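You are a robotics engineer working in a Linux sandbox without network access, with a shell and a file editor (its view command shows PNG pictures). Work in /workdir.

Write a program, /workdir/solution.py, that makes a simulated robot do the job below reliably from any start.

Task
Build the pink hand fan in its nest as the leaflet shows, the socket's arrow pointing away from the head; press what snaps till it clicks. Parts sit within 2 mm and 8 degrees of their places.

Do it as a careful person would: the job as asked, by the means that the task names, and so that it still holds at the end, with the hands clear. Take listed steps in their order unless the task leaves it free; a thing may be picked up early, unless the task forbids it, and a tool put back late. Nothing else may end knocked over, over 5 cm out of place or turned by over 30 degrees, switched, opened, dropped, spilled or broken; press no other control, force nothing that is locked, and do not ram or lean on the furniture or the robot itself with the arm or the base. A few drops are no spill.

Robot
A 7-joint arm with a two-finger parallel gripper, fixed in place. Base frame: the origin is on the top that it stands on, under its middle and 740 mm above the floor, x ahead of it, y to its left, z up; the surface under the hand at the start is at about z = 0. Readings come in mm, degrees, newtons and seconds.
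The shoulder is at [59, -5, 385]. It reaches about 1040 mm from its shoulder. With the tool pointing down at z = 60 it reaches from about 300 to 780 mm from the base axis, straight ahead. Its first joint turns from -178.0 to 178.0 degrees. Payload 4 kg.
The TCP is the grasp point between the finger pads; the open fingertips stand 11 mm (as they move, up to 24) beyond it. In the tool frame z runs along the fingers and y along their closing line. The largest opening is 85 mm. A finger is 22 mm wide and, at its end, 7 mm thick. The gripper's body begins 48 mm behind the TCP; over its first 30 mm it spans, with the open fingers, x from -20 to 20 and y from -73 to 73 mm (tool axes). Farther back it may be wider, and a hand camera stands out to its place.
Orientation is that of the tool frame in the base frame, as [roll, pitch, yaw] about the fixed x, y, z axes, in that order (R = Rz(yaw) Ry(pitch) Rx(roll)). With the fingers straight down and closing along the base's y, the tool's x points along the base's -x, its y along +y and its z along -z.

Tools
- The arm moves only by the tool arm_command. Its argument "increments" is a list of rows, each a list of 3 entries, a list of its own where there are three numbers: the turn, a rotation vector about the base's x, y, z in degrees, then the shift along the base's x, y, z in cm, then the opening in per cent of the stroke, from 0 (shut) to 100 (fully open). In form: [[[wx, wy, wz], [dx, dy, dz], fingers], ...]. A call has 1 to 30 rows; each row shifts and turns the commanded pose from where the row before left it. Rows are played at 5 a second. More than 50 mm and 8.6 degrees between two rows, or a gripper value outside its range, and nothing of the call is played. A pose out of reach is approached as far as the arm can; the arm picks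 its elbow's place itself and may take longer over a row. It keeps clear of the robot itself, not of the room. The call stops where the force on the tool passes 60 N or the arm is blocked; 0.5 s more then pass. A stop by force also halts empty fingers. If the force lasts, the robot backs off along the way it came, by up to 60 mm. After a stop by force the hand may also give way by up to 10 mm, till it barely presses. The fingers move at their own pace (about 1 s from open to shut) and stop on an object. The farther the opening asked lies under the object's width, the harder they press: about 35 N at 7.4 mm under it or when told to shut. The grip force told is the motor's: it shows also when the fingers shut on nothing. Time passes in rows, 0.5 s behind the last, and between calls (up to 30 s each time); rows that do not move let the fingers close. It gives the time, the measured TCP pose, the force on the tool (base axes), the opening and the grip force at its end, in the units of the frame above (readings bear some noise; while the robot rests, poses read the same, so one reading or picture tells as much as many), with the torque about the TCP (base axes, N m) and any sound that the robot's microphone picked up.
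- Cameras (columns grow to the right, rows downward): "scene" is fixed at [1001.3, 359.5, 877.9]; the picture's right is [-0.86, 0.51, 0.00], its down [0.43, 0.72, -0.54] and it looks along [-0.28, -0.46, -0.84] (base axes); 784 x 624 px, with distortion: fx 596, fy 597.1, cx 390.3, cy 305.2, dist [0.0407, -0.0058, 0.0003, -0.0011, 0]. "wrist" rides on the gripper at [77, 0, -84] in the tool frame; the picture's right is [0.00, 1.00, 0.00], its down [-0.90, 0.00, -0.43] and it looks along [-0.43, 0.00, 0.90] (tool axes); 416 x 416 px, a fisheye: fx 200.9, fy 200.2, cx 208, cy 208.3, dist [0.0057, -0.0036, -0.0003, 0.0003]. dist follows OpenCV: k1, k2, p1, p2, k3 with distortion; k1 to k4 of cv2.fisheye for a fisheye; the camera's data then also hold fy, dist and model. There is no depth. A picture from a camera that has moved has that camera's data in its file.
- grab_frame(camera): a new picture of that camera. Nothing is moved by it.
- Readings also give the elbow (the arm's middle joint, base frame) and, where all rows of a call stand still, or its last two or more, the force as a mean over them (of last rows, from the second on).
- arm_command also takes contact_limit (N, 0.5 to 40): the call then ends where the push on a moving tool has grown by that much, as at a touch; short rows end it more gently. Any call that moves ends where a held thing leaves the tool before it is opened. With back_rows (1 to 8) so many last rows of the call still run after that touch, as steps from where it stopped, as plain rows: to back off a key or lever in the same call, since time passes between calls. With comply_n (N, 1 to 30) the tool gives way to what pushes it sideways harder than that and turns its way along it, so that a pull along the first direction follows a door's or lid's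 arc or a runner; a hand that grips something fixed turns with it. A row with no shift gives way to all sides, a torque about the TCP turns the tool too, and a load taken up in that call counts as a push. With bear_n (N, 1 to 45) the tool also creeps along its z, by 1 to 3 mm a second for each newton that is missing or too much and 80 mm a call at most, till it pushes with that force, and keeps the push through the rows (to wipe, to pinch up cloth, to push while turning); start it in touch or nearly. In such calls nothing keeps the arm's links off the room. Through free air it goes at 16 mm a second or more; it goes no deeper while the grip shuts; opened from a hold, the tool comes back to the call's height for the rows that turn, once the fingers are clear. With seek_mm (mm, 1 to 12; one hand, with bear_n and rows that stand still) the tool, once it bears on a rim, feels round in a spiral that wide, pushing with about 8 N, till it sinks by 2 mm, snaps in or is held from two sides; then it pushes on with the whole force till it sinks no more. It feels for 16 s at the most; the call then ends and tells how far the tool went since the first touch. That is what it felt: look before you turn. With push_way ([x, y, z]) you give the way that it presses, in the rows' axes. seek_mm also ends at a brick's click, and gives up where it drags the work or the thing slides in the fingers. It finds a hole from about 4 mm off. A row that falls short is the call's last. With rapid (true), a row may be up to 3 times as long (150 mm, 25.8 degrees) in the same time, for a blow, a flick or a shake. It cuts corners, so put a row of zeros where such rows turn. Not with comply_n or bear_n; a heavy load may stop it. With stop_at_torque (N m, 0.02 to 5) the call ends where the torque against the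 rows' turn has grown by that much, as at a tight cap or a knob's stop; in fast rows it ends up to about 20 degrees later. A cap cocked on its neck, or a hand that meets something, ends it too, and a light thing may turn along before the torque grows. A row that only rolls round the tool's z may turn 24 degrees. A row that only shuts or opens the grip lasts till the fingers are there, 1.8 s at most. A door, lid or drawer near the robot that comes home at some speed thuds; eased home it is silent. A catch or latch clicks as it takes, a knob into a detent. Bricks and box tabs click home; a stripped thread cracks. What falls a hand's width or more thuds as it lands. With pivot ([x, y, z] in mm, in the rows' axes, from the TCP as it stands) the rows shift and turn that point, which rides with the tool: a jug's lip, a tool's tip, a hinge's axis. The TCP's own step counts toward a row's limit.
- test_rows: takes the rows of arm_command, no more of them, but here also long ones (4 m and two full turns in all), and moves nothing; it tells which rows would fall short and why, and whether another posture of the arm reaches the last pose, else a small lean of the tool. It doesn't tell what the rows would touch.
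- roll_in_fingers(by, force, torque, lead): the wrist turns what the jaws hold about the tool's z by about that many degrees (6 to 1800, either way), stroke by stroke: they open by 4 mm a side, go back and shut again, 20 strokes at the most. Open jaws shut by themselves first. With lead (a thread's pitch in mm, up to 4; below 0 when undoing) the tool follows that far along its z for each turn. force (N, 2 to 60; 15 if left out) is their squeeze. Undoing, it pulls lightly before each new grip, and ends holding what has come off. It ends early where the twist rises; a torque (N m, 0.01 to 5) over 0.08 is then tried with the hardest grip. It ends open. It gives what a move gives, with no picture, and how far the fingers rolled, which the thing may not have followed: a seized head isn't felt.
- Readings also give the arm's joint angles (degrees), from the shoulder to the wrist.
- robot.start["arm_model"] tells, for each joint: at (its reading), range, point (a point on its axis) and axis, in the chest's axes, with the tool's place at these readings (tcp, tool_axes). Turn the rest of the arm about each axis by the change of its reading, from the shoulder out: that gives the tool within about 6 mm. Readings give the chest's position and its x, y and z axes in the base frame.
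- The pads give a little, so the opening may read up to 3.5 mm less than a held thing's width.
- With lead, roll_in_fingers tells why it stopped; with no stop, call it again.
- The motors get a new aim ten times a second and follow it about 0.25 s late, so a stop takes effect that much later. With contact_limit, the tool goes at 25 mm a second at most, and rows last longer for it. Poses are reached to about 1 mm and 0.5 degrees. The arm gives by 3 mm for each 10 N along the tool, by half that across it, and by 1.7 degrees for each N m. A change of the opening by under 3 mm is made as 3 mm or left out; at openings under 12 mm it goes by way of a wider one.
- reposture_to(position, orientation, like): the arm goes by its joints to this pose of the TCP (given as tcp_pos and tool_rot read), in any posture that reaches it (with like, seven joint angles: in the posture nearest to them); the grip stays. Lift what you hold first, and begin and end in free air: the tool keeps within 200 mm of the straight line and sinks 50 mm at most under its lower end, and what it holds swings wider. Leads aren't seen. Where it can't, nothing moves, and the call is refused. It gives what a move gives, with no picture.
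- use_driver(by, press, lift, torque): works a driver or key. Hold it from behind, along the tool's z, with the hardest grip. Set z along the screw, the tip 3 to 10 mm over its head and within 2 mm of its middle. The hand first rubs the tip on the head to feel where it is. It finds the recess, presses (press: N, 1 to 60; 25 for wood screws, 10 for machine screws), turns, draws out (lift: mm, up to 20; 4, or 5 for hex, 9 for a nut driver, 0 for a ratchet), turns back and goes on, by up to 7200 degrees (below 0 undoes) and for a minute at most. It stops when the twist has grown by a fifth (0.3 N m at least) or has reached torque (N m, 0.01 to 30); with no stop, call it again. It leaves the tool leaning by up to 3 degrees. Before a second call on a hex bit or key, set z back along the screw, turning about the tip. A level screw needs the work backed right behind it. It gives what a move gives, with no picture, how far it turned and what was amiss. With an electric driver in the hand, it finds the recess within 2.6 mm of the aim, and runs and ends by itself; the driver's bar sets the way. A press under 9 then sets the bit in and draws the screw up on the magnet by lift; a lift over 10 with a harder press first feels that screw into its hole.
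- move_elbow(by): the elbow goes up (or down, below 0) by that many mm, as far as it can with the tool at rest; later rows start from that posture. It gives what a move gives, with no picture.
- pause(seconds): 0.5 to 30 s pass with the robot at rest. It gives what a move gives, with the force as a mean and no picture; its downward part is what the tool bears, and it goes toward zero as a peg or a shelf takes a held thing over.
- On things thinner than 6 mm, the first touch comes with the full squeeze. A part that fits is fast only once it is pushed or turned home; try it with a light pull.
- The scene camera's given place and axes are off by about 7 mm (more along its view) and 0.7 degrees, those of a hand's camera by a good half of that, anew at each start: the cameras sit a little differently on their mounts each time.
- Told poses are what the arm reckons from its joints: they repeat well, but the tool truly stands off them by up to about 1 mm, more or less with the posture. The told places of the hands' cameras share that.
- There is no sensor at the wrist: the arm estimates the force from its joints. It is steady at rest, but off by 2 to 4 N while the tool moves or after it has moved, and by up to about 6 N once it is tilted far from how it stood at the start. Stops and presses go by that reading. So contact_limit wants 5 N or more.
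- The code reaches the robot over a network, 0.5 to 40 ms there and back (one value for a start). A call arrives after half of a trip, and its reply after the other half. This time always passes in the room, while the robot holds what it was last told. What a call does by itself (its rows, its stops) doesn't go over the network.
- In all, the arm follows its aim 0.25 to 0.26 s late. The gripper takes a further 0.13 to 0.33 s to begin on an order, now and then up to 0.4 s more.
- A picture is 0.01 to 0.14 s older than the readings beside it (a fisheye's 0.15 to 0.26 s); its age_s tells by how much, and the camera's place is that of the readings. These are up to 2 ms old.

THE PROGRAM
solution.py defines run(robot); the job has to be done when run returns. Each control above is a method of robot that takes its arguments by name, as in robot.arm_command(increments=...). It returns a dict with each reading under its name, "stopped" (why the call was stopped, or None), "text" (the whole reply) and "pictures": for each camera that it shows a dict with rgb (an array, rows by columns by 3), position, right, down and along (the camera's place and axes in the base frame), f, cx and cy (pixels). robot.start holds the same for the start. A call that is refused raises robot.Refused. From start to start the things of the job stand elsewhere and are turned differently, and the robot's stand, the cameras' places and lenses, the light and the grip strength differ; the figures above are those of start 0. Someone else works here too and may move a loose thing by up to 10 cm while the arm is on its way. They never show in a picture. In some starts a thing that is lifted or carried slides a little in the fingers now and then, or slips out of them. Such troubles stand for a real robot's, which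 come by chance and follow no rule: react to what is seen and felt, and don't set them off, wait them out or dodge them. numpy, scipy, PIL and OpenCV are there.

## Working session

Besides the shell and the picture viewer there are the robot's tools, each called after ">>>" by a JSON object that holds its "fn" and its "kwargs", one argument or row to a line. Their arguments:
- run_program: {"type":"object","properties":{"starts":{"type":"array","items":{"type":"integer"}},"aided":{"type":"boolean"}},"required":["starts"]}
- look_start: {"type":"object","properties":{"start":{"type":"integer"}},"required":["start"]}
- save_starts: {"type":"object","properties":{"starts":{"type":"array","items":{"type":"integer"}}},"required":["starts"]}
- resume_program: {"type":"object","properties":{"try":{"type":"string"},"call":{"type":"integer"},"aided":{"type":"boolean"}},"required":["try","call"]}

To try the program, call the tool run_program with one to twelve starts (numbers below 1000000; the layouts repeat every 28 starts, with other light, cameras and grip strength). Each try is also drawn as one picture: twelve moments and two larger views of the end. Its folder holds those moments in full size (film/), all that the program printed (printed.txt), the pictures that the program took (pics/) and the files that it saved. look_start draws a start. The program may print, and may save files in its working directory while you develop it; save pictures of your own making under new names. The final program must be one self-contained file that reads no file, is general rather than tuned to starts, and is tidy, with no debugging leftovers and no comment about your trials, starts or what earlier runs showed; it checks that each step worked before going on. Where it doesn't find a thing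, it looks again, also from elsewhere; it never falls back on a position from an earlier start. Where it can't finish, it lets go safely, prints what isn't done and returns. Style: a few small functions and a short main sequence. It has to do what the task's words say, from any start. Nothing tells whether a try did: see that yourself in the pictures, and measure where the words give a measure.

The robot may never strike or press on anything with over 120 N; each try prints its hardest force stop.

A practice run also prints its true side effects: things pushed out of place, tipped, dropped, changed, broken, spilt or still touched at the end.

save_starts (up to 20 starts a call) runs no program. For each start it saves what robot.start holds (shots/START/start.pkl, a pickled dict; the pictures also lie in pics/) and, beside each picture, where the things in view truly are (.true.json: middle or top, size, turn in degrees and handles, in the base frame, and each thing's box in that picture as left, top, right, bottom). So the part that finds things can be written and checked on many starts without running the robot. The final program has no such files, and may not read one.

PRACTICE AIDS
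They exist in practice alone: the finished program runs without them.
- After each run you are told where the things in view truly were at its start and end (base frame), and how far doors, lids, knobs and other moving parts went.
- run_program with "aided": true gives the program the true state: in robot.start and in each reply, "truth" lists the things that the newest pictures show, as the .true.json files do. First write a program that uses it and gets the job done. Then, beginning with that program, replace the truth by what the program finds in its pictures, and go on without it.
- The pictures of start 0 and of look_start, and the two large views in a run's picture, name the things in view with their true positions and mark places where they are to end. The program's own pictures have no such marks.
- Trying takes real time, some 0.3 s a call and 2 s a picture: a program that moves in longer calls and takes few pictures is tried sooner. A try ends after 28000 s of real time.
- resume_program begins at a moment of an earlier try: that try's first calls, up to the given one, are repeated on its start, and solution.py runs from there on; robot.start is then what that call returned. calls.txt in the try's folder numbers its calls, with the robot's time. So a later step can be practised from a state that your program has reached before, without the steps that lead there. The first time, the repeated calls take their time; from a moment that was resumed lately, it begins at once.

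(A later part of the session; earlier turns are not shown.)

>>> {"fn": "run_program", "kwargs": {
  "starts": [4,6,13,25,27,8,20,23],
  "aided": true
}}

```text
start 4: the program ran to its end; ended at 375 s after 201 calls; force stops 0; side effects: none; picture: runs/046_start4/film.png
truly, at the start (base frame, mm): ribbed handle shell middle [703.0, -137.0, 11.0], turned -173.0 degrees; charging socket block middle [812.0, -123.0, 14.0], turned -173.0 degrees; fan battery cell middle [463.0, -392.0, 9.0], turned 160.0 degrees; switch board middle [667.0, -210.0, 10.0], turned -173.0 degrees; head housing middle [228.0, -192.0, 31.0], turned -156.0 degrees; small motor middle [135.0, -216.0, 19.0], turned -156.0 degrees; front grille middle [291.0, -306.0, 8.0], turned -156.0 degrees; cell clip middle [736.0, -201.0, 11.0], turned -173.0 degrees; button cap middle [806.0, -193.0, 10.0], turned -173.0 degrees; loose impeller middle [173.0, -271.0, 12.0], turned -156.0 degrees; display cap middle [263.0, -247.0, 8.0], turned -156.0 degrees; front ring middle [210.0, -345.0, 9.0], turned -156.0 degrees; handle cover middle [744.0, -266.0, 13.0], turned -173.0 degrees; handle parts tray middle [736.0, -199.0, 7.0], turned -173.0 degrees
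truly, at the end (base frame, mm): ribbed handle shell middle [513.0, -235.0, 32.0], turned 180.0 degrees; charging socket block middle [812.0, -123.0, 14.0], turned -173.0 degrees; fan battery cell middle [527.0, -236.0, 36.0], turned 180.0 degrees; switch board middle [667.0, -210.0, 10.0], turned -173.0 degrees; head housing middle [425.0, -235.0, 35.0], turned -180.0 degrees; front grille middle [415.0, -235.0, 62.0], turned -150.0 degrees; cell clip middle [736.0, -201.0, 11.0], turned -173.0 degrees; button cap middle [806.0, -193.0, 10.0], turned -173.0 degrees; loose impeller middle [173.0, -271.0, 12.0], turned -156.0 degrees; display cap middle [259.0, -257.0, 8.0], turned -166.0 degrees; front ring middle [416.0, -235.0, 63.0], turned 50.0 degrees; handle cover middle [744.0, -266.0, 13.0], turned -173.0 degrees; head parts tray middle [224.0, -265.0, 7.0], turned -156.0 degrees; hand fan leaflet middle [451.0, -531.0, 133.0], turned 179.0 degrees; handle parts tray middle [736.0, -199.0, 7.0], turned -173.0 degrees

 battery cell ([48.0, 85.0, 9.0], 15): U15 
 head housing ([261.0, -67.0, 31.0], 0): U0 
 motor ([195.0, 21.0, 19.0], 0): U0 
 front grille ([215.0, 62.0, 8.0], 0): U0 
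 front ring ([245.0, 48.0, 14.0], 8): U8 <not be gripped.> L8 U0 The fan is built.

start 6: the program ran to its end; ended at 409 s after 210 calls; force stops 0; side effects: none; picture: runs/046_start6/film.png
truly, at the start (base frame, mm): ribbed handle shell middle [680.0, -223.0, 11.0], turned 90.0 degrees; charging socket block middle [680.0, -333.0, 14.0], turned 90.0 degrees; fan battery cell middle [562.0, -43.0, 12.0], turned 90.0 degrees; switch board middle [612.0, -178.0, 10.0], turned 90.0 degrees; head housing middle [724.0, 277.0, 31.0], turned 112.0 degrees; small motor middle [703.0, 370.0, 19.0], turned 112.0 degrees; front grille middle [608.0, 217.0, 8.0], turned 112.0 degrees; cell clip middle [612.0, -248.0, 11.0], turned 90.0 degrees; button cap middle [612.0, -318.0, 10.0], turned 90.0 degrees; loose impeller middle [647.0, 334.0, 12.0], turned 112.0 degrees; display cap middle [667.0, 243.0, 8.0], turned 112.0 degrees; front ring middle [572.0, 300.0, 9.0], turned 112.0 degrees; handle cover middle [547.0, -248.0, 13.0], turned 90.0 degrees; hand fan leaflet middle [344.0, -73.0, 133.0], turned 87.0 degrees; handle parts tray middle [615.0, -248.0, 7.0], turned 90.0 degrees
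truly, at the end (base frame, mm): ribbed handle shell middle [665.0, -13.0, 32.0], turned 90.0 degrees; charging socket block middle [680.0, -333.0, 14.0], turned 90.0 degrees; fan battery cell middle [664.0, -26.0, 36.0], turned 90.0 degrees; switch board middle [612.0, -178.0, 10.0], turned 90.0 degrees; head housing middle [664.0, 74.0, 35.0], turned 90.0 degrees; small motor middle [664.0, 83.0, 41.0], turned 112.0 degrees; front grille middle [665.0, 83.0, 62.0], turned -51.0 degrees; cell clip middle [612.0, -248.0, 11.0], turned 90.0 degrees; button cap middle [612.0, -318.0, 10.0], turned 90.0 degrees; loose impeller middle [649.0, 336.0, 12.0], turned 113.0 degrees; display cap middle [671.0, 245.0, 8.0], turned 112.0 degrees; front ring middle [664.0, 83.0, 63.0], turned 117.0 degrees; handle cover middle [547.0, -248.0, 13.0], turned 90.0 degrees; head parts tray middle [654.0, 285.0, 7.0], turned 113.0 degrees; hand fan leaflet middle [344.0, -73.0, 133.0], turned 87.0 degrees; handle parts tray middle [615.0, -248.0, 7.0], turned 90.0 degrees

 battery cell ([5.0, 59.0, 9.0], 2): <in its place.> L2 U11 
 head housing ([233.0, -46.0, 31.0], 0): U0 
 motor ([187.0, -70.0, 15.0], 0): U0 
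 front grille ([159.0, 44.0, 16.0], 10): L10 U0 
 front ring ([298.0, 53.0, 9.0], 0): U0 The fan is built.

start 13: the program ran to its end; ended at 542 s after 251 calls; force stops 4, the hardest at 60 N; side effects: none; picture: runs/046_start13/film.png
truly, at the start (base frame, mm): ribbed handle shell middle [704.0, -220.0, 11.0], turned 92.0 degrees; charging socket block middle [708.0, -330.0, 14.0], turned 92.0 degrees; fan battery cell middle [562.0, -43.0, 12.0], turned 90.0 degrees; switch board middle [635.0, -177.0, 10.0], turned 92.0 degrees; head housing middle [706.0, 249.0, 31.0], turned 72.0 degrees; small motor middle [749.0, 334.0, 19.0], turned 72.0 degrees; front grille middle [578.0, 278.0, 8.0], turned 72.0 degrees; cell clip middle [637.0, -247.0, 11.0], turned 92.0 degrees; button cap middle [640.0, -317.0, 10.0], turned 92.0 degrees; loose impeller middle [683.0, 342.0, 12.0], turned 72.0 degrees; display cap middle [640.0, 259.0, 8.0], turned 72.0 degrees; front ring middle [603.0, 364.0, 9.0], turned 72.0 degrees; handle cover middle [572.0, -250.0, 13.0], turned 92.0 degrees; hand fan leaflet middle [383.0, 15.0, 133.0], turned 89.0 degrees; handle parts tray middle [640.0, -247.0, 7.0], turned 92.0 degrees
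truly, at the end (base frame, mm): ribbed handle shell middle [665.0, -13.0, 32.0], turned 90.0 degrees; charging socket block middle [708.0, -330.0, 14.0], turned 92.0 degrees; fan battery cell middle [665.0, -27.0, 36.0], turned -90.0 degrees; switch board middle [635.0, -177.0, 10.0], turned 92.0 degrees; head housing middle [665.0, 73.0, 35.0], turned 90.0 degrees; small motor middle [675.0, 336.0, 12.0], turned -27.0 degrees; front grille middle [578.0, 278.0, 8.0], turned 72.0 degrees; cell clip middle [637.0, -247.0, 11.0], turned 92.0 degrees; button cap middle [640.0, -317.0, 10.0], turned 92.0 degrees; loose impeller middle [659.0, 367.0, 12.0], turned 55.0 degrees; display cap middle [640.0, 259.0, 8.0], turned 72.0 degrees; front ring middle [603.0, 364.0, 9.0], turned 72.0 degrees; handle cover middle [572.0, -250.0, 13.0], turned 92.0 degrees; handle parts tray middle [640.0, -247.0, 7.0], turned 92.0 degrees; hand fan leaflet middle [383.0, 14.0, 133.0], turned 89.0 degrees

 battery cell ([-48.0, 103.0, 12.0], 78): <in its place.> L78 U79 
 head housing ([118.0, -67.0, 27.0], 90): L90 L90 U0 <above its seat.> L0 U0 
 motor ([349.0, -9.0, 12.0], 90): Not done the motor was not found

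start 25: the program ran to its end; ended at 204 s after 105 calls; force stops 0; side effects: none; picture: runs/046_start25/film.png
truly, at the start (base frame, mm): ribbed handle shell middle [676.0, -368.0, 11.0], turned 87.0 degrees; charging socket block middle [671.0, -478.0, 14.0], turned 87.0 degrees; fan battery cell middle [512.0, -193.0, 12.0], turned 90.0 degrees; switch board middle [611.0, -319.0, 10.0], turned 87.0 degrees; head housing middle [628.0, 111.0, 31.0], turned 85.0 degrees; small motor middle [650.0, 203.0, 19.0], turned 85.0 degrees; front grille middle [497.0, 109.0, 8.0], turned 85.0 degrees; cell clip middle [607.0, -389.0, 11.0], turned 87.0 degrees; button cap middle [604.0, -459.0, 10.0], turned 87.0 degrees; loose impeller middle [584.0, 196.0, 12.0], turned 85.0 degrees; display cap middle [562.0, 106.0, 8.0], turned 85.0 degrees; front ring middle [502.0, 199.0, 9.0], turned 85.0 degrees; handle cover middle [542.0, -386.0, 13.0], turned 87.0 degrees; hand fan leaflet middle [308.0, -206.0, 133.0], turned 83.0 degrees; handle parts tray middle [610.0, -389.0, 7.0], turned 87.0 degrees; head parts tray middle [566.0, 148.0, 7.0], turned 85.0 degrees
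truly, at the end (base frame, mm): ribbed handle shell middle [615.0, -163.0, 32.0], turned 90.0 degrees; charging socket block middle [671.0, -478.0, 14.0], turned 87.0 degrees; fan battery cell middle [615.0, -177.0, 36.0], turned -90.0 degrees; switch board middle [611.0, -319.0, 10.0], turned 87.0 degrees; head housing middle [536.0, 77.0, 29.0], turned 32.0 degrees; small motor middle [650.0, 203.0, 19.0], turned 85.0 degrees; front grille middle [496.0, 109.0, 8.0], turned 86.0 degrees; cell clip middle [607.0, -389.0, 11.0], turned 87.0 degrees; button cap middle [604.0, -459.0, 10.0], turned 87.0 degrees; loose impeller middle [584.0, 196.0, 12.0], turned 85.0 degrees; display cap middle [563.0, 106.0, 8.0], turned 88.0 degrees; front ring middle [502.0, 199.0, 9.0], turned 85.0 degrees; handle cover middle [542.0, -386.0, 13.0], turned 87.0 degrees; handle parts tray middle [610.0, -389.0, 7.0], turned 87.0 degrees; hand fan leaflet middle [308.0, -206.0, 133.0], turned 83.0 degrees

 battery cell ([-9.0, 68.0, 9.0], 92): U92 <not be gripped.> L92 <on its way.> U66 
 head housing ([240.0, 79.0, 29.0], 88): Not done the head housing was not found

start 27: the program ran to its end; ended at 474 s after 240 calls; force stops 0; side effects: none; picture: runs/046_start27/film.png
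truly, at the start (base frame, mm): ribbed handle shell middle [615.0, -319.0, 11.0], turned 88.0 degrees; charging socket block middle [612.0, -429.0, 14.0], turned 88.0 degrees; fan battery cell middle [512.0, -143.0, 12.0], turned 90.0 degrees; switch board middle [549.0, -272.0, 10.0], turned 88.0 degrees; head housing middle [711.0, 205.0, 31.0], turned 113.0 degrees; small motor middle [688.0, 298.0, 19.0], turned 113.0 degrees; front grille middle [596.0, 143.0, 8.0], turned 113.0 degrees; cell clip middle [546.0, -342.0, 11.0], turned 88.0 degrees; button cap middle [544.0, -412.0, 10.0], turned 88.0 degrees; loose impeller middle [633.0, 261.0, 12.0], turned 113.0 degrees; display cap middle [655.0, 170.0, 8.0], turned 113.0 degrees; front ring middle [558.0, 225.0, 9.0], turned 113.0 degrees; handle cover middle [482.0, -340.0, 13.0], turned 88.0 degrees; handle parts tray middle [549.0, -342.0, 7.0], turned 88.0 degrees; hand fan leaflet middle [315.0, -32.0, 133.0], turned 90.0 degrees
truly, at the end (base frame, mm): ribbed handle shell middle [615.0, -113.0, 32.0], turned 90.0 degrees; charging socket block middle [612.0, -429.0, 14.0], turned 88.0 degrees; fan battery cell middle [615.0, -127.0, 36.0], turned 90.0 degrees; switch board middle [549.0, -272.0, 10.0], turned 88.0 degrees; head housing middle [616.0, -26.0, 35.0], turned 91.0 degrees; front grille middle [616.0, -17.0, 62.0], turned 119.0 degrees; cell clip middle [546.0, -342.0, 11.0], turned 88.0 degrees; button cap middle [544.0, -412.0, 10.0], turned 88.0 degrees; loose impeller middle [635.0, 263.0, 12.0], turned 113.0 degrees; display cap middle [647.0, 190.0, 8.0], turned 118.0 degrees; front ring middle [615.0, -16.0, 63.0], turned 116.0 degrees; handle cover middle [482.0, -340.0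, 13.0], turned 88.0 degrees; head parts tray middle [638.0, 210.0, 7.0], turned 113.0 degrees; hand fan leaflet middle [315.0, -32.0, 133.0], turned 90.0 degrees; handle parts tray middle [549.0, -342.0, 7.0], turned 88.0 degrees

 battery cell ([-56.0, 71.0, 9.0], 13): U13 
 head housing ([343.0, -29.0, 31.0], 90): L90 L90 U0 
 motor ([268.0, -58.0, 12.0], 90): L90 L90 L90 U0 
 front grille ([231.0, 17.0, 8.0], 0): U0 
 front ring ([339.0, 39.0, 9.0], 0): U0 The fan is built.

start 8: the program ran to its end; ended at 525 s after 266 calls; force stops 2, the hardest at 60 N; side effects: none; picture: runs/046_start8/film.png
truly, at the start (base frame, mm): ribbed handle shell middle [682.0, -317.0, 11.0], turned 89.0 degrees; charging socket block middle [680.0, -427.0, 14.0], turned 89.0 degrees; fan battery cell middle [533.0, -40.0, 9.0], turned 78.0 degrees; switch board middle [614.0, -271.0, 10.0], turned 89.0 degrees; head housing middle [747.0, 159.0, 31.0], turned 96.0 degrees; small motor middle [752.0, 255.0, 19.0], turned 96.0 degrees; front grille middle [619.0, 133.0, 8.0], turned 96.0 degrees; cell clip middle [613.0, -341.0, 11.0], turned 89.0 degrees; button cap middle [612.0, -411.0, 10.0], turned 89.0 degrees; loose impeller middle [689.0, 235.0, 12.0], turned 96.0 degrees; display cap middle [683.0, 142.0, 8.0], turned 96.0 degrees; front ring middle [607.0, 222.0, 9.0], turned 96.0 degrees; handle cover middle [548.0, -340.0, 13.0], turned 89.0 degrees; hand fan leaflet middle [375.0, -55.0, 133.0], turned 88.0 degrees; handle parts tray middle [616.0, -341.0, 7.0], turned 89.0 degrees
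truly, at the end (base frame, mm): ribbed handle shell middle [665.0, -113.0, 32.0], turned 90.0 degrees; charging socket block middle [680.0, -427.0, 14.0], turned 89.0 degrees; fan battery cell middle [665.0, -127.0, 36.0], turned 90.0 degrees; switch board middle [614.0, -271.0, 10.0], turned 89.0 degrees; head housing middle [665.0, -27.0, 35.0], turned 91.0 degrees; small motor middle [665.0, -17.0, 41.0], turned -57.0 degrees; front grille middle [643.0, 42.0, 9.0], turned 81.0 degrees; cell clip middle [613.0, -341.0, 11.0], turned 89.0 degrees; button cap middle [612.0, -411.0, 10.0], turned 89.0 degrees; loose impeller middle [689.0, 235.0, 12.0], turned 96.0 degrees; display cap middle [684.0, 142.0, 8.0], turned 96.0 degrees; front ring middle [607.0, 222.0, 9.0], turned 96.0 degrees; handle cover middle [548.0, -340.0, 13.0], turned 89.0 degrees; handle parts tray middle [616.0, -341.0, 7.0], turned 89.0 degrees
<not be gripped.> 
 battery cell ([32.0, 86.0, 9.0], 6): U6 
 head housing ([220.0, -118.0, 33.0], 72): L72 L90 L90 L90 U0 
 motor ([372.0, -70.0, 12.0], 90): L90 L90 L90 U0 
 front grille ([155.0, 22.0, 9.0], 12): Not done the front grille was not found

start 20: the program ran to its end; ended at 521 s after 259 calls; force stops 0; side effects: none; picture: runs/046_start20/film.png
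truly, at the start (base frame, mm): ribbed handle shell middle [701.0, -218.0, 11.0], turned 87.0 degrees; charging socket block middle [696.0, -328.0, 14.0], turned 87.0 degrees; fan battery cell middle [541.0, 41.0, 9.0], turned 94.0 degrees; switch board middle [636.0, -169.0, 10.0], turned 87.0 degrees; head housing middle [757.0, 236.0, 31.0], turned 63.0 degrees; small motor middle [813.0, 314.0, 19.0], turned 63.0 degrees; front grille middle [635.0, 284.0, 8.0], turned 63.0 degrees; cell clip middle [632.0, -239.0, 11.0], turned 87.0 degrees; button cap middle [629.0, -309.0, 10.0], turned 87.0 degrees; loose impeller middle [749.0, 332.0, 12.0], turned 63.0 degrees; display cap middle [694.0, 256.0, 8.0], turned 63.0 degrees; front ring middle [673.0, 366.0, 9.0], turned 63.0 degrees; handle cover middle [567.0, -236.0, 13.0], turned 87.0 degrees; boxed wrist strap middle [334.0, 346.0, 14.0], turned 90.0 degrees; boxed wrist strap middle [263.0, 346.0, 14.0], turned 90.0 degrees; boxed wrist strap middle [336.0, 397.0, 14.0], turned 89.0 degrees
truly, at the end (base frame, mm): ribbed handle shell middle [665.0, -13.0, 32.0], turned 90.0 degrees; charging socket block middle [696.0, -328.0, 14.0], turned 87.0 degrees; fan battery cell middle [666.0, -26.0, 36.0], turned 90.0 degrees; switch board middle [636.0, -169.0, 10.0], turned 87.0 degrees; head housing middle [657.0, 87.0, 35.0], turned -22.0 degrees; front grille middle [666.0, 82.0, 62.0], turned -125.0 degrees; cell clip middle [632.0, -239.0, 11.0], turned 87.0 degrees; button cap middle [629.0, -309.0, 10.0], turned 87.0 degrees; loose impeller middle [749.0, 332.0, 12.0], turned 63.0 degrees; display cap middle [694.0, 256.0, 8.0], turned 63.0 degrees; front ring middle [666.0, 83.0, 63.0], turned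 65.0 degrees; handle cover middle [567.0, -236.0, 13.0], turned 87.0 degrees; head parts tray middle [714.0, 295.0, 7.0], turned 63.0 degrees; hand fan leaflet middle [337.0, -45.0, 133.0], turned 91.0 degrees; handle parts tray middle [635.0, -240.0, 7.0], turned 87.0 degrees

 battery cell ([82.0, 114.0, 9.0], 8): U8 
 head housing ([170.0, -125.0, 31.0], 114): L114! U0 
 motor ([192.0, -167.0, 8.0], 90): L90 L90 U0 
 front grille ([244.0, 22.0, 15.0], 16): L16 U0 
 front ring ([361.0, -8.0, 9.0], 0): U0 The fan is built.

start 23: the program ran to its end; ended at 247 s after 130 calls; force stops 0; side effects: none; picture: runs/046_start23/film.png
truly, at the start (base frame, mm): ribbed handle shell middle [685.0, -216.0, 11.0], turned 87.0 degrees; charging socket block middle [679.0, -326.0, 14.0], turned 87.0 degrees; fan battery cell middle [522.0, 30.0, 9.0], turned 93.0 degrees; switch board middle [619.0, -168.0, 10.0], turned 87.0 degrees; head housing middle [761.0, 255.0, 31.0], turned 83.0 degrees; small motor middle [788.0, 347.0, 19.0], turned 83.0 degrees; front grille middle [630.0, 260.0, 8.0], turned 83.0 degrees; cell clip middle [616.0, -238.0, 11.0], turned 87.0 degrees; button cap middle [612.0, -308.0, 10.0], turned 87.0 degrees; loose impeller middle [722.0, 343.0, 12.0], turned 83.0 degrees; display cap middle [695.0, 253.0, 8.0], turned 83.0 degrees; front ring middle [639.0, 349.0, 9.0], turned 83.0 degrees; handle cover middle [551.0, -234.0, 13.0], turned 87.0 degrees; boxed wrist strap middle [334.0, 346.0, 14.0], turned 90.0 degrees; boxed wrist strap middle [336.0, 397.0, 14.0], turned 89.0 degrees; boxed wrist strap middle [336.0, 449.0, 14.0], turned 88.0 degrees
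truly, at the end (base frame, mm): ribbed handle shell middle [666.0, -13.0, 32.0], turned 90.0 degrees; charging socket block middle [679.0, -326.0, 14.0], turned 87.0 degrees; fan battery cell middle [666.0, -27.0, 36.0], turned 90.0 degrees; switch board middle [619.0, -168.0, 10.0], turned 87.0 degrees; head housing middle [534.0, 108.0, 25.0], turned -87.0 degrees; small motor middle [788.0, 347.0, 19.0], turned 83.0 degrees; front grille middle [630.0, 260.0, 8.0], turned 83.0 degrees; cell clip middle [616.0, -238.0, 11.0], turned 87.0 degrees; button cap middle [612.0, -308.0, 10.0], turned 87.0 degrees; loose impeller middle [722.0, 343.0, 12.0], turned 83.0 degrees; display cap middle [695.0, 253.0, 8.0], turned 83.0 degrees; front ring middle [639.0, 349.0, 9.0], turned 83.0 degrees; handle cover middle [551.0, -234.0, 13.0], turned 87.0 degrees; handle parts tray middle [619.0, -238.0, 7.0], turned 87.0 degrees

 battery cell ([40.0, 77.0, 9.0], 10): U10 
 head housing ([154.0, -105.0, 25.0], 90): L90 L90 Not done the head housing was not found
```

```bash
cd /workdir; wc -l dev/main.py; sed -n 1,520p dev/main.py
```

```text
1009 dev/main.py
"""Builds the hand fan in its nest, in the order of the leaflet.

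Lengths are in mm, angles in degrees. A part's own frame has its origin under its middle, x towards
the fan's head and z up; the nest's frame is that of the seated handle shell, at table height.
A pose of a thing is [x, y, z, yaw]. A pose of the hand is [x, y, z, yaw, lean], taken at the TCP:
yaw is the side on which the camera rides, and a positive lean lowers the camera.
"""
from dataclasses import dataclass, replace
from itertools import product

import cv2
import numpy as np
from scipy.optimize import least_squares
from scipy.spatial.transform import Rotation as Rot

SHOULDER = np.array([60.0, 0.0, 385.0])
WRIST_TO_TCP = 309.5
WRIST_RANGE = (252.0, 724.0)   # distances from shoulder to wrist at which the arm works well
STROKE = 85.0
CAMERA_AHEAD = 77.0            # from the TCP along the tool's x
TRAY_FLOOR, TRAY_RIM = 4.0, 14.0
HIGH_Z = 370.0                 # TCP height at which the hand passes over the leaflet
LOOK_Z = 90.0                  # TCP height at which open fingertips clear the whole fan
LOOSE_TOP = 38.0               # height of the nest's cradle and of the loose parts, but for the housing
HEAD_X = 96.5                  # from the middle of the shell to the axis of the head


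class Failed(Exception):
    """A step did not work."""


class Missed(Failed):
    """A try did not work, but another may."""


class Lost(Missed):
    """The part has left the hand."""


# ---------------------------------------------------------------- shapes and parts

def disc(r, x=0.0):
    a = np.linspace(0, 2 * np.pi, 48, endpoint=False)
    return np.stack([x + r * np.cos(a), r * np.sin(a)], 1)


def box(length, width, x=0.0, y=0.0, r=0.0):
    a = np.radians(np.linspace(0, 90, 7) + 90 * np.arange(4)[:, None])
    corners = np.array([[1, 1], [-1, 1], [-1, -1], [1, -1]]) * [length / 2 - r, width / 2 - r]
    return (corners[:, None] + r * np.stack([np.cos(a), np.sin(a)], -1)).reshape(-1, 2) + [x, y]


def edge(shape, top, foot=None, hole=False, where=None):
    """Points on a wall's outline as rows of x, y, normal x, normal y, top z and foot z."""
    ring = np.vstack([shape, shape[:1]])
    run = np.r_[0, np.cumsum(np.linalg.norm(np.diff(ring, axis=0), axis=1))]
    n = int(np.clip(run[-1] / 1.5, 32, 160))

    def at(s):
        return np.stack([np.interp(s, run, c) for c in ring.T], 1)

    s = (np.arange(n) + 0.5) * run[-1] / n
    along = at(s + 0.6) - at(s - 0.6)
    size = np.linalg.norm(along, axis=1)
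    normal = along[:, ::-1] / size[:, None] * ([-1, 1] if hole else [1, -1])
    rows = np.column_stack([at(s), normal, np.full(n, top), np.full(n, top if foot is None else foot)])
    return rows[(size > 1.17) & (True if where is None else where(*at(s).T))]


def roller_edge(length, r):
    """The outline of a cylinder that lies along x."""
    rows = edge(box(length, 2 * r), r)
    rows[:, 4:] += np.sqrt(np.maximum(r * r - rows[:, 1:2] ** 2, 0))
    return rows


@dataclass(eq=False)
class Part:
    name: str
    patches: list           # how it looks from above: (outline, height, colours), the first being its body
    edges: list             # outlines for the fine fit
    width: float = 0.0      # between the fingers
    grip: float = 0.0       # height of the fingertips when it is held for fitting
    low: float = 0.0        # the lowest that the fingertips may go beside it
    seat: tuple = ()        # x and z of its origin in the nest
    height: float = 0.0
    period: int = 0         # it looks the same after this turn; 0 if it is round
    marks: tuple = ()       # bright points that show which way it faces
    around: str = 'tray navy table'
    snaps: bool = False
    firm: bool = False      # it sits firmly enough in the fingers to be pushed home with them
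    slide: float = 0.0      # the way that it sinks by itself, where the fingers can't follow
    spare: float = 4.0      # how far the fingers may open at its seat
    lean: int = 0           # the most that the hand may lean while fitting it
    turns: tuple = (0,)     # the yaws of the hand against the part with which it may be fitted
    askew: int = 15         # the most that the fingers may stand askew when they only fetch it
    ledge: bool = False     # the fingertips are set down on it, at the height of the grip
    feel: tuple = ()        # the gap and the height at which the fingertips rest on it, unless shut on its top
    setback: float = 0.0    # how far behind it the hand stands to look at it
    fallen: bool = False    # this is no more than the rough outline of a part that lies anyhow
    host: 'Part' = None     # the part in which it is seated, unless that is the nest

    @property
    def faces(self):
        """Whether it matters which way it is turned."""
        return bool(self.period or self.marks)

    @property
    def flat(self):
        return self.height < radius(self)

    @property
    def colour(self):
        return self.patches[0][2].split()[0]


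HANDLE = box(120, 40, r=6)
ROUND = dict(turns=range(-90, 91, 5), askew=90, setback=CAMERA_AHEAD)
NEST = Part('nest', [(box(220, 90, 31.5), 12, 'grey'), (box(130, 54), 12, 'black')],
            [edge(box(220.3, 90.6, 31.5), 8, where=lambda x, y: x > -55),
             edge(disc(28.6, HEAD_X), 19.5, 8, hole=True),
             edge(box(200, 53.6), 25, 8, where=lambda x, y: abs(x) < 33)], period=360)
SHELL = Part('handle shell', [(HANDLE, 13, 'pink')],
             [edge(HANDLE, 13, where=lambda x, y: abs(y) > 10)],
             width=40, grip=3, low=1.5, feel=(31, 13), seat=(0, 25), height=13, period=360, lean=20,
             marks=[(x, s * y, 12) for x, y in ((-36, 14.5), (9, 16.5)) for s in (-1, 1)])
BLOCK = Part('socket block', [(box(8, 20), 19, 'navy'), (box(6, 9), 19, None)], 
             [edge(box(8, 20), 19, 1.5), edge(np.array([[2.9, -4.3], [2.9, 4.3], [-3.6, 0]]), 19)],
             width=20, grip=13.5, low=3, host=SHELL, seat=(-53.3, 26.5), height=19, period=360,
             around='tray table', marks=[(2.3, -2.5, 19), (2.3, 2.5, 19)])
CELL = Part('battery cell', [(box(65, 18), 9, 'teal')], [roller_edge(65, 9)],
            width=17.7, grip=4.5, low=4, host=SHELL, seat=(-13.5, 26.3), height=18, period=180, slide=7.8, setback=45,
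            around='tray navy table black')
CLIP = Part('cell clip', [(box(14, 24), 15, 'black')], [edge(box(14, 24), 14.5, 12)],
            width=24, grip=8.5, low=3, host=SHELL, seat=(-13.6, 32.5), height=15, period=180, snaps=True, firm=True)
BOARD = Part('switch board', [(box(23, 31), 1.6, 'green table brass'), (box(13, 13), 8, 'grey brass')],
             [edge(box(23, 31), 1.2, -0.5), edge(box(12, 12), 6.8)],
             width=12, grip=3.6, low=3, host=SHELL, seat=(34.2, 34.3), height=11, period=180, feel=(16, 4.2))
BUTTON = Part('button cap', [(disc(6), 9.5, 'pink')], [edge(disc(5.5), 9.5, -0.5)],
              width=11.7, grip=4, low=2, host=SHELL, seat=(34.2, 41.5), height=11, snaps=True, firm=True,
              turns=range(-90, 91, 5), askew=90)
HOUSING = Part('head housing', [(disc(27.9), 54, 'pink'), (disc(17), 54, None)],
               [edge(disc(24), 50, hole=True), edge(disc(10.6), 28),
                edge(box(40, 15.2, -30), 37.5, where=lambda x, y: abs(x + 37) < 3)],
               width=55, grip=41, low=39.5, feel=(46, 54), seat=(HEAD_X, 8), height=54, lean=12,
               turns=(-90, 90), askew=90, setback=CAMERA_AHEAD,
               marks=[(x, y, 37.5) for x in (-44, -41, -38) for y in np.arange(-8, 8.5)])
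MOTOR = Part('motor', [(disc(7.7), 22, 'grey pink'), (disc(3), 22, None)], [edge(disc(7.5), 22)],
             width=15.8, grip=14.5, low=8, host=HOUSING, seat=(HEAD_X, 25.7), height=29, slide=5.3, spare=1.7,
             **ROUND)
IMPELLER = Part('impeller', [(disc(21), 9, 'grey black'), (disc(9), 9, 'grey')], [edge(disc(6.1), 17)],
                width=13.5, grip=8.5, low=9.5, ledge=True, host=HOUSING, seat=(HEAD_X, 40), height=17, snaps=True, firm=True, **ROUND)
GRILLE = Part('front grille', [(disc(26), 4, 'pink grey'), (disc(22), 4, 'tray navy table grey black'), (disc(15), 4, None), (disc(12.4), 8, 'pink')],
              [edge(disc(23), 4, hole=True), edge(disc(12.4), 8)],
              width=24.2, grip=4, low=4.5, ledge=True, feel=(16, 8), host=HOUSING, seat=(HEAD_X, 58), height=8, **ROUND)
CAP = Part('display cap', [(disc(12), 7, 'black')], [edge(disc(12), 7, 4)],
           width=23.8, grip=3.5, low=2, host=GRILLE, seat=(HEAD_X, 61), height=8, snaps=True, **ROUND)
RING = Part('front ring', [(disc(29.5), 9, 'grey'), (disc(23), 9, 'tray navy table black')],
            [edge(disc(28.1), 10)],
            width=56.8, grip=6.5, low=6.5, feel=(46, 10), host=HOUSING, seat=(HEAD_X, 58.5), height=10, snaps=True, **ROUND)
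COVER = Part('handle cover', [(HANDLE, 16, 'pink')], [edge(box(116, 38.7, 1, r=6), 16, where=lambda x, y: x < 50), edge(disc(6.5, 34.2), 16, hole=True)],
             width=40, grip=8, low=6.5, host=SHELL, seat=(-0.4, 33), height=18, period=360, lean=12, snaps=True, firm=True,
             marks=[(-34.2, 0, 18)])
STEPS = [SHELL, BLOCK, CELL, CLIP, BOARD, BUTTON, HOUSING, MOTOR, IMPELLER, GRILLE, CAP, RING, COVER]

TABLE = np.array([60.0, 85.0, 77.0])
COLOURS = {
    'table': [TABLE, (40, 60, 55), (80, 108, 98)],
    'tray': [(48, 114, 182), (75, 135, 205), (105, 155, 220), (28, 85, 140)],
    'pink': [(245, 190, 192), (200, 150, 153), (120, 85, 87), (128, 100, 118), (60, 38, 41), (225, 205, 208)],
    'navy': [(42, 72, 128), (20, 43, 90), (62, 90, 150)],
    'teal': [(45, 160, 152), (25, 125, 118)],
    'green': [(55, 110, 65), (34, 78, 47)],
    'black': [(64, 66, 69), (36, 37, 39)],
    'grey': [(145, 149, 157), (102, 109, 123), (122, 128, 126), (215, 220, 222)],
    'brass': [(215, 180, 70), (150, 130, 80)],
}


def wrap(angle, period=360):
    return (angle + period / 2) % period - period / 2


def turned(points, yaw):
    """Points turned about the z axis."""
    points = np.array(points, float)
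    c, s = np.cos(np.radians(yaw)), np.sin(np.radians(yaw))
    points[..., :2] = points[..., :2] @ [[c, s], [-s, c]]
    return points


def placed(points, pose):
    return turned(points, pose[3]) + pose[:3]


def apart(a, b):
    """The distance as seen from above."""
    return np.linalg.norm(np.asarray(a)[..., :2] - np.asarray(b)[..., :2], axis=-1)


def radius(part):
    return np.linalg.norm(part.patches[0][0], axis=1).max()


def hand_rotation(yaw, lean):
    return Rot.from_euler('xyz', [180, lean, yaw], degrees=True)


def tip_length(gap):
    """How far the fingertips stand beyond the TCP."""
    return np.interp(gap, [12.5, 26, 42.2, 53, 64.4, 75, 85], [23.8, 23.6, 21.9, 20.1, 17.5, 14.5, 10.8])


# ---------------------------------------------------------------- seeing

def colour_features(rgb):
    r, g, b = np.log(np.moveaxis(np.asarray(rgb, np.float32), -1, 0) + 12)
    return np.stack([r - g, 1.3 * (b - g), 0.45 * g], -1)


PALETTE = colour_features([c for shades in COLOURS.values() for c in shades])
PALETTE_NAMES = np.array([name for name, shades in COLOURS.items() for _ in shades])


def white_balance(rgb):
    """Gains that bring the green table top to its known colour."""
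    pixels = cv2.blur(rgb, (3, 3)).reshape(-1, 3).astype(float)
    r, g, b = pixels.T
    return TABLE / np.median(pixels[(g > 1.15 * r) & (g < 2 * r) & (g > 0.98 * b) & (g < 1.5 * b) & (g > 25)], 0)


class View:
    """A picture, the camera that took it and, for the wrist camera, the hand that is in its way."""

    def __init__(self, picture, reading=None, mount=np.zeros(6), gains=None):
        self.picture, self.reading = picture, reading
        self.gains = white_balance(picture['rgb']) if gains is None else gains
        self.rgb = (picture['rgb'] * self.gains).astype(np.float32)
        self.given = Rot.from_matrix(np.array([picture[k] for k in ('right', 'down', 'along')], float).T)
        self.remount(mount)

    def remount(self, mount):
        """Corrects the camera's place by a turn and a shift in its own axes."""
        self.origin = self.picture['position'] + self.given.apply(mount[3:])
        self.axes = (self.given * Rot.from_rotvec(mount[:3], degrees=True)).as_matrix()

    def project(self, points):
        x, y, z = np.moveaxis((points - self.origin) @ self.axes, -1, 0)
        p, k = self.picture, self.picture['dist']
        if p['model'] == 'fisheye':
            r = np.hypot(x, y) + 1e-9
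            t = np.arctan2(r, z)
            scale = t * np.polyval([*k[3::-1], 1], t * t) / r
        else:
            z = np.maximum(z, 0.7 * np.hypot(x, y))
            scale = np.polyval([k[1], k[0], 1], (x * x + y * y) / z ** 2) / z
        return np.stack([p['cx'] + p['f'] * x * scale, p['cy'] + p['fy'] * y * scale], -1)

    def shows(self, points):
        """Which points are in the picture and not behind the fingers."""
        h, w = self.rgb.shape[:2]
        off = self.project(points) - [w / 2, h / 2]
        if self.reading is None:
            return np.all(abs(off) < [w / 2 - 2, h / 2 - 2], -1)
        seen = np.linalg.norm(off, axis=-1) < w / 2 - 4
        tool = Rot.from_euler('xyz', self.reading['tool_rot'], degrees=True).as_matrix()
        eye, ray = (self.origin - self.reading['tcp_pos']) @ tool, (points - self.origin) @ tool
        gap = self.reading['finger_gap']
        for face in (11, -11):
            share = (face - eye[0]) / np.minimum(ray[..., 0], -1e-6)
            _, y, z = np.moveaxis(eye + np.minimum(share, 1)[..., None] * ray, -1, 0)
            seen &= (share > 1) | (z > tip_length(gap) + 3) | ((abs(y) < gap / 2 - 2) & (z > -30))
        return seen

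    def sample(self, pixels):
        pixels = pixels.astype(np.float32)
        return cv2.remap(self.rgb, pixels[..., 0], pixels[..., 1], cv2.INTER_CUBIC).clip(0)

    def colours(self, points):
        """The names of the colours at a grid of points."""
        rgb = self.sample(self.project(points))
        nearest = np.argmax(colour_features(rgb) @ PALETTE.T - 0.5 * (PALETTE ** 2).sum(1), -1)
        names = np.where((rgb / self.gains).min(-1) > 200, 'glare', PALETTE_NAMES[nearest])
        return np.where(self.shows(points), names, '')


def coloured(names, colours):
    """Which of the named colours are among those wanted. Glare may be either of the pale ones."""
    return np.isin(names, colours.split() + ['glare'] * ('pink' in colours or 'grey' in colours))


def grid(centre, z, half, step):
    a = np.arange(-int(half / step), int(half / step) + 1) * step
    return np.stack(np.broadcast_arrays(centre[0] + a, centre[1] + a[:, None], z), -1)


def stencil(part, yaw, slant, half, step):
    """Masks of a part from above, each with the colours that belong there.

    What lies 1 mm under the top of its body is seen shifted by slant.
    """
    top = part.patches[0][1]

    def fill(shape, heights, grow):
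        points = np.vstack([turned(shape, yaw) + (top - z) * slant for z in heights])
        mask = np.zeros((2 * half + 1,) * 2, np.uint8)
        cv2.fillConvexPoly(mask, cv2.convexHull(np.int32((points / step + half) * 16)), 1, shift=4)
        kernel = cv2.getStructuringElement(cv2.MORPH_ELLIPSE, (2 * abs(grow) + 1,) * 2)
        return (cv2.dilate if grow > 0 else cv2.erode)(mask, kernel) > 0

    body = part.patches[0][0]
    masks = [(fill(body, (0, top), 4) & ~fill(body, (0, top), 1), part.around)]
    for shape, z, colours in part.patches:
        masks = [(mask & ~fill(shape, [z], 0), names) for mask, names in masks] + [(fill(shape, [z], -1), colours)]
    return [(np.float32(mask / max(mask.sum(), 1)), colours) for mask, colours in masks if colours]


def match(view, part, centre, spread, step=1.0):
    """The likeliest pose of an upright part within radius of centre, and its score from 0 to 1."""
    top = part.patches[0][1]
    slant = (view.origin[:2] - centre[:2]) / view.origin[2]
    half = int((radius(part) + top * np.linalg.norm(slant)) / step) + 6
    points = grid(centre, TRAY_FLOOR + top, spread + half * step, step)
    names = view.colours(points)
    maps = {colours: np.float32(coloured(names, colours)) for _, colours in stencil(part, 0, slant, half, step)}
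    best = 0.0, None
    for yaw in range(0, max(part.period, 1), 6 if half * step > 45 else 10):
        score = cv2.blur(np.prod([cv2.matchTemplate(maps[colours], mask, cv2.TM_CCORR)
                                  for mask, colours in stencil(part, yaw, slant, half, step)], 0), (3, 3))
        i, j = np.unravel_index(score.argmax(), score.shape)
        if score[i, j] > best[0]:
            best = score[i, j], np.array([*points[i + half, j + half, :2], 0, yaw])
    return best


def floor_height(view, part, pose):
    """The height of what a part lies on: a tray, the cell's dark rest or the table."""
    rim = edge(*part.patches[0][:2])
    names = view.colours(placed(np.column_stack([rim[:, :2] + 5 * rim[:, 2:4], rim[:, 4]]), pose)[None])
    if coloured(names, 'tray navy').mean() > 0.4:
        return TRAY_FLOOR
    return 3.0 if part is CELL and (names == 'black').mean() > 0.2 else 0.0


def edge_points(view, rows, pose):
    """The outline as this view sees it: a wall that faces the camera ends at its foot."""
    points = placed(rows[:, [0, 1, 4]], pose)
    normals = turned(rows[:, 2:4], pose[3])
    facing = ((view.origin - points)[:, :2] * normals).sum(1) > 0
    points[facing, 2] = pose[2] + rows[facing, 5]
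    return points, np.column_stack([normals, 0 * facing])


def measure_edge(view, rows, pose, reach):
    """Finds an outline within reach pixels: its points in the part's frame, the pixels and their normals."""
    points, normals = edge_points(view, rows, pose)
    seen = view.shows(points) & view.shows(points + 2 * normals)
    if seen.sum() < 3:
        return np.zeros((0, 3)), np.zeros((0, 2)), np.zeros((0, 2))
    points, normals = points[seen], normals[seen]
    pixels = view.project(points)
    along = view.project(points + 0.1 * turned(normals, 90)) - pixels
    along /= np.linalg.norm(along, axis=1, keepdims=True)
    across = turned(along, 90)
    offsets = np.arange(-reach - 1.5, reach + 1.6, 0.25)
    lines = pixels[:, None] + offsets[:, None] * across[:, None]
    profiles = sum(view.sample(lines + k * along[:, None]) ** 1.5 for k in (-1, 0, 1))
    contrast = np.median(profiles[:, offsets < -1].mean(1) - profiles[:, offsets > 1].mean(1), 0)
    slope = (profiles[:, :-6] - profiles[:, 6:]) @ contrast
    offsets = offsets[3:-3]
    i = np.argmax((slope * np.exp(-0.5 * (offsets / (reach + 1)) ** 2))[:, 1:-1], 1) + 1
    before, peak, after = (slope[np.arange(len(i)), i + k] for k in (-1, 0, 1))
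    shift = offsets[i] + 0.25 * np.clip(0.5 * (before - after) / np.minimum(before - 2 * peak + after, -1e-6), -2, 2)
    good = (peak > 0.2 * np.median(abs(peak))) & (abs(shift) < reach + 0.3)
    own = turned(points - pose[:3], -pose[3])
    return own[good], (pixels + shift[:, None] * across)[good], across[good]


def refine(views, part, pose, free=(0, 1, 3), mount=None, reaches=(5, 3, 2, 1.5)):
    """Fits a part's edges in the views, and the camera's mount too if one is given.

    Returns the pose, the mount and the share of the edges that was found where it belongs.
    """
    pose, free = np.array(pose, float), list(free)
    extra = 0 if mount is None else 6

    def unpack(d):
        moved = pose.copy()
        moved[free] += d[:len(free)]
        if extra:
            for view in views:
                view.remount(mount + d[-6:])
        return moved

    def misfit(d):
        moved = unpack(d)
        return np.concatenate([((view.project(placed(own, moved)) - pixels) * across).sum(1) - d[len(free)]
                               for view, (own, pixels, across) in found] + [0.05 * d[:len(free) + 1]]
                              + ([(mount + d[-6:]) * [1, 1, 1, .1, .1, .1]] if extra else []))

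    for reach in reaches:
        found = [(view, measure_edge(view, rows, pose, reach)) for view in views for rows in part.edges]
        fit = least_squares(misfit, np.zeros(len(free) + 1 + extra), loss='cauchy', f_scale=reach / 5)
        pose = unpack(fit.x)
        mount = mount + fit.x[-6:] if extra else None
    count = sum(len(own) for _, (own, _, _) in found)
    shown = sum(view.shows(edge_points(view, rows, pose)[0]).sum() for view in views for rows in part.edges)
    return pose, mount, (abs(fit.fun[:count]) < 0.7).sum() / max(shown, 10)


def redness(view, part, poses):
    """How bright the places of the part's marks are at each pose. Red tells them best from their surroundings."""
    return view.sample(view.project(np.array([placed(part.marks, pose) for pose in poses])))[..., 0].mean(1)


def has_hole(view, pose):
    """Tells the cover from the shell, which has the same outline."""
    red = view.sample(view.project(placed([[[34, 0, 15], [-34, 0, 15]]], pose)))[0, :, 0]
    return red.min() < 0.45 * red.max()


def locate(view, part, centre, spread, yaw, step=1.0):
    """How well an upright loose part shows near centre, from 0 to 1, and its exact pose.

    Of the yaws at which the part looks the same, it takes the one nearest yaw.
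    """
    score, pose = match(view, part, centre, spread, step)
    if score < 0.4:
        return 0.0, pose
    pose[2:] = floor_height(view, part, pose), pose[3] if part.period else yaw
    if part is HOUSING:
        pose = refine([view], part, pose, (0, 1), reaches=(3, 3, 2))[0]
        pose[3] = np.argmax(redness(view, part, [[*pose[:3], turn] for turn in range(360)]))
    fits = [refine([view], part, pose + [0, 0, 0, turn], (0, 1, 3) if part.faces else (0, 1),
                   reaches=(5 if part.period else 3, 3, 2, 2, 1.5)) for turn in (0, 180)[:1 + (part.period == 360)]]
    pose, _, share = max(fits, key=lambda fit: fit[2] * redness(view, part, [fit[0]])[0]) if part.marks else fits[0]
    pose[3] = yaw + wrap(pose[3] - yaw, part.period or 360)
    if part in (SHELL, COVER) and has_hole(view, pose) != (part is COVER):
        return 0.0, pose
    return score * share, pose


def candidates(views, part, need):
    """The likeliest poses of an upright part in overview pictures."""
    found = [locate(view, part, view.origin[:2] + offset, 62, 0, 1.25)
             for view, offset in product(views, product((-120, 0, 120), repeat=2))]
    best = []
    for quality, pose in sorted(found, key=lambda f: -f[0]):
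        if quality > need and all(apart(pose, other) > 15 for other in best):
            note('candidate', part.name, quality, pose)
            best.append(pose)
    return best[:3]


def lumps(view, part, centre, spread, nest):
    """The outlines of the patches that have a part's colour and about its size. The nest's plate is left out."""
    size, thickness = max(2 * radius(part), part.height), min(part.width, part.height)
    points = grid(centre, 2 + thickness / 2, spread + size, 1)
    names = view.colours(points)
    plate = np.all(abs(turned(points - nest[:3], -nest[3]) - [31.5, 0, 0]) < [113, 48, 99], -1) & coloured(names, 'grey')
    own = cv2.morphologyEx(np.uint8(coloured(names, part.colour) & ~plate), cv2.MORPH_OPEN, np.ones((2, 2)), anchor=(1, 1))
    own = cv2.morphologyEx(own, cv2.MORPH_CLOSE, np.ones((2 * int(size / 10) + 1,) * 2))
    for blob in cv2.findContours(own, cv2.RETR_EXTERNAL, cv2.CHAIN_APPROX_SIMPLE)[0]:
        width, length = sorted(cv2.minAreaRect(blob)[1])
        if 0.6 * size < length < 1.5 * size + 2 and width > 0.6 * thickness:
            yield points[0, 0, :2] - 1 + cv2.convexHull(blob)[:, 0]


def finger_room(view, pose, width, grip):
    """How much of the ground under both fingers is bare, with no tray's rim in their way, from 0 to 1."""
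    feet = list(product((-13, -6, 0, 6, 13), np.outer((-1, 1), width / 2 + np.array([4, 9, 15])).ravel(), [8]))
    names = view.colours(placed(feet, pose)[None])
    shares = np.mean(names == 'table'), np.mean(names == 'tray')
    return sum(shares) if grip > TRAY_RIM else max(shares)


def rough_shape(view, part, outline, liked):
    """A box round an outline and its pose, turned near the liked yaw so that the fingers have room at its sides."""
    thickness = min(part.width, part.height)
    grip = max(thickness / 2 - 10, 1.5)
    options, area = [], cv2.contourArea(np.float32(outline))
    for yaw, aside in product(liked + np.arange(-90, 90, 7.5), (0, -6, 6)):
        own = turned(outline, -yaw)
        length, width = np.ptp(own, axis=0)
        pose = np.array([*turned((own.min(0) + own.max(0)) / 2 + [aside, 0], yaw), 0, yaw])
        narrow = np.clip(np.log(length / width), -0.6, 0.6) * (-1 if part.flat and not part.period else 1)
        cost = 0.01 * abs(aside) + 0.0015 * abs(yaw - liked) + 0.4 * length * width / area + (width > 72)
        options.append((finger_room(view, pose, width, grip) + 0.25 * narrow - cost, length, width, pose))
    _, length, width, pose = max(options, key=lambda option: option[0])
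    shape = replace(part, patches=[(box(length, width), thickness, part.colour)], width=width, grip=grip, low=grip,
                    height=max(length, part.height), period=180, askew=15, ledge=False, setback=CAMERA_AHEAD,
                    fallen=True)
    pose[2] = floor_height(view, shape, pose)
    return shape, pose


def find_trays(view):
    """The middles of the blue trays."""
    points = grid((400, 0), TRAY_FLOOR, 750, 4)
    blue = cv2.morphologyEx(np.uint8(view.colours(points) == 'tray'), cv2.MORPH_OPEN, np.ones((3, 3)))
    blobs = cv2.findContours(blue, cv2.RETR_EXTERNAL, cv2.CHAIN_APPROX_SIMPLE)[0]
    boxes = [cv2.minAreaRect(blob) for blob in blobs if 20000 < 16 * cv2.contourArea(blob) < 80000]
    return [points[0, 0, :2] + 4 * np.array(middle) for middle, size, _ in boxes if 4 * max(size) < 310]


# ---------------------------------------------------------------- moving

def bearing(point):
    return np.degrees(np.arctan2(point[1] - SHOULDER[1], point[0] - SHOULDER[0]))


def reachable(pose, margin=0, shifts=0):
    """Whether the arm reaches a hand pose, or that pose with each of the shifts."""
    wrist = shifts + pose[:3] - hand_rotation(*pose[3:]).apply([0, 0, WRIST_TO_TCP])
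    distance = np.linalg.norm(wrist - SHOULDER, axis=-1)
    return (WRIST_RANGE[0] + margin < distance) & (distance < WRIST_RANGE[1] - margin)


def within_reach(pose, margin=0):
    """The nearest hand pose on the same bearing that the arm reaches."""
```

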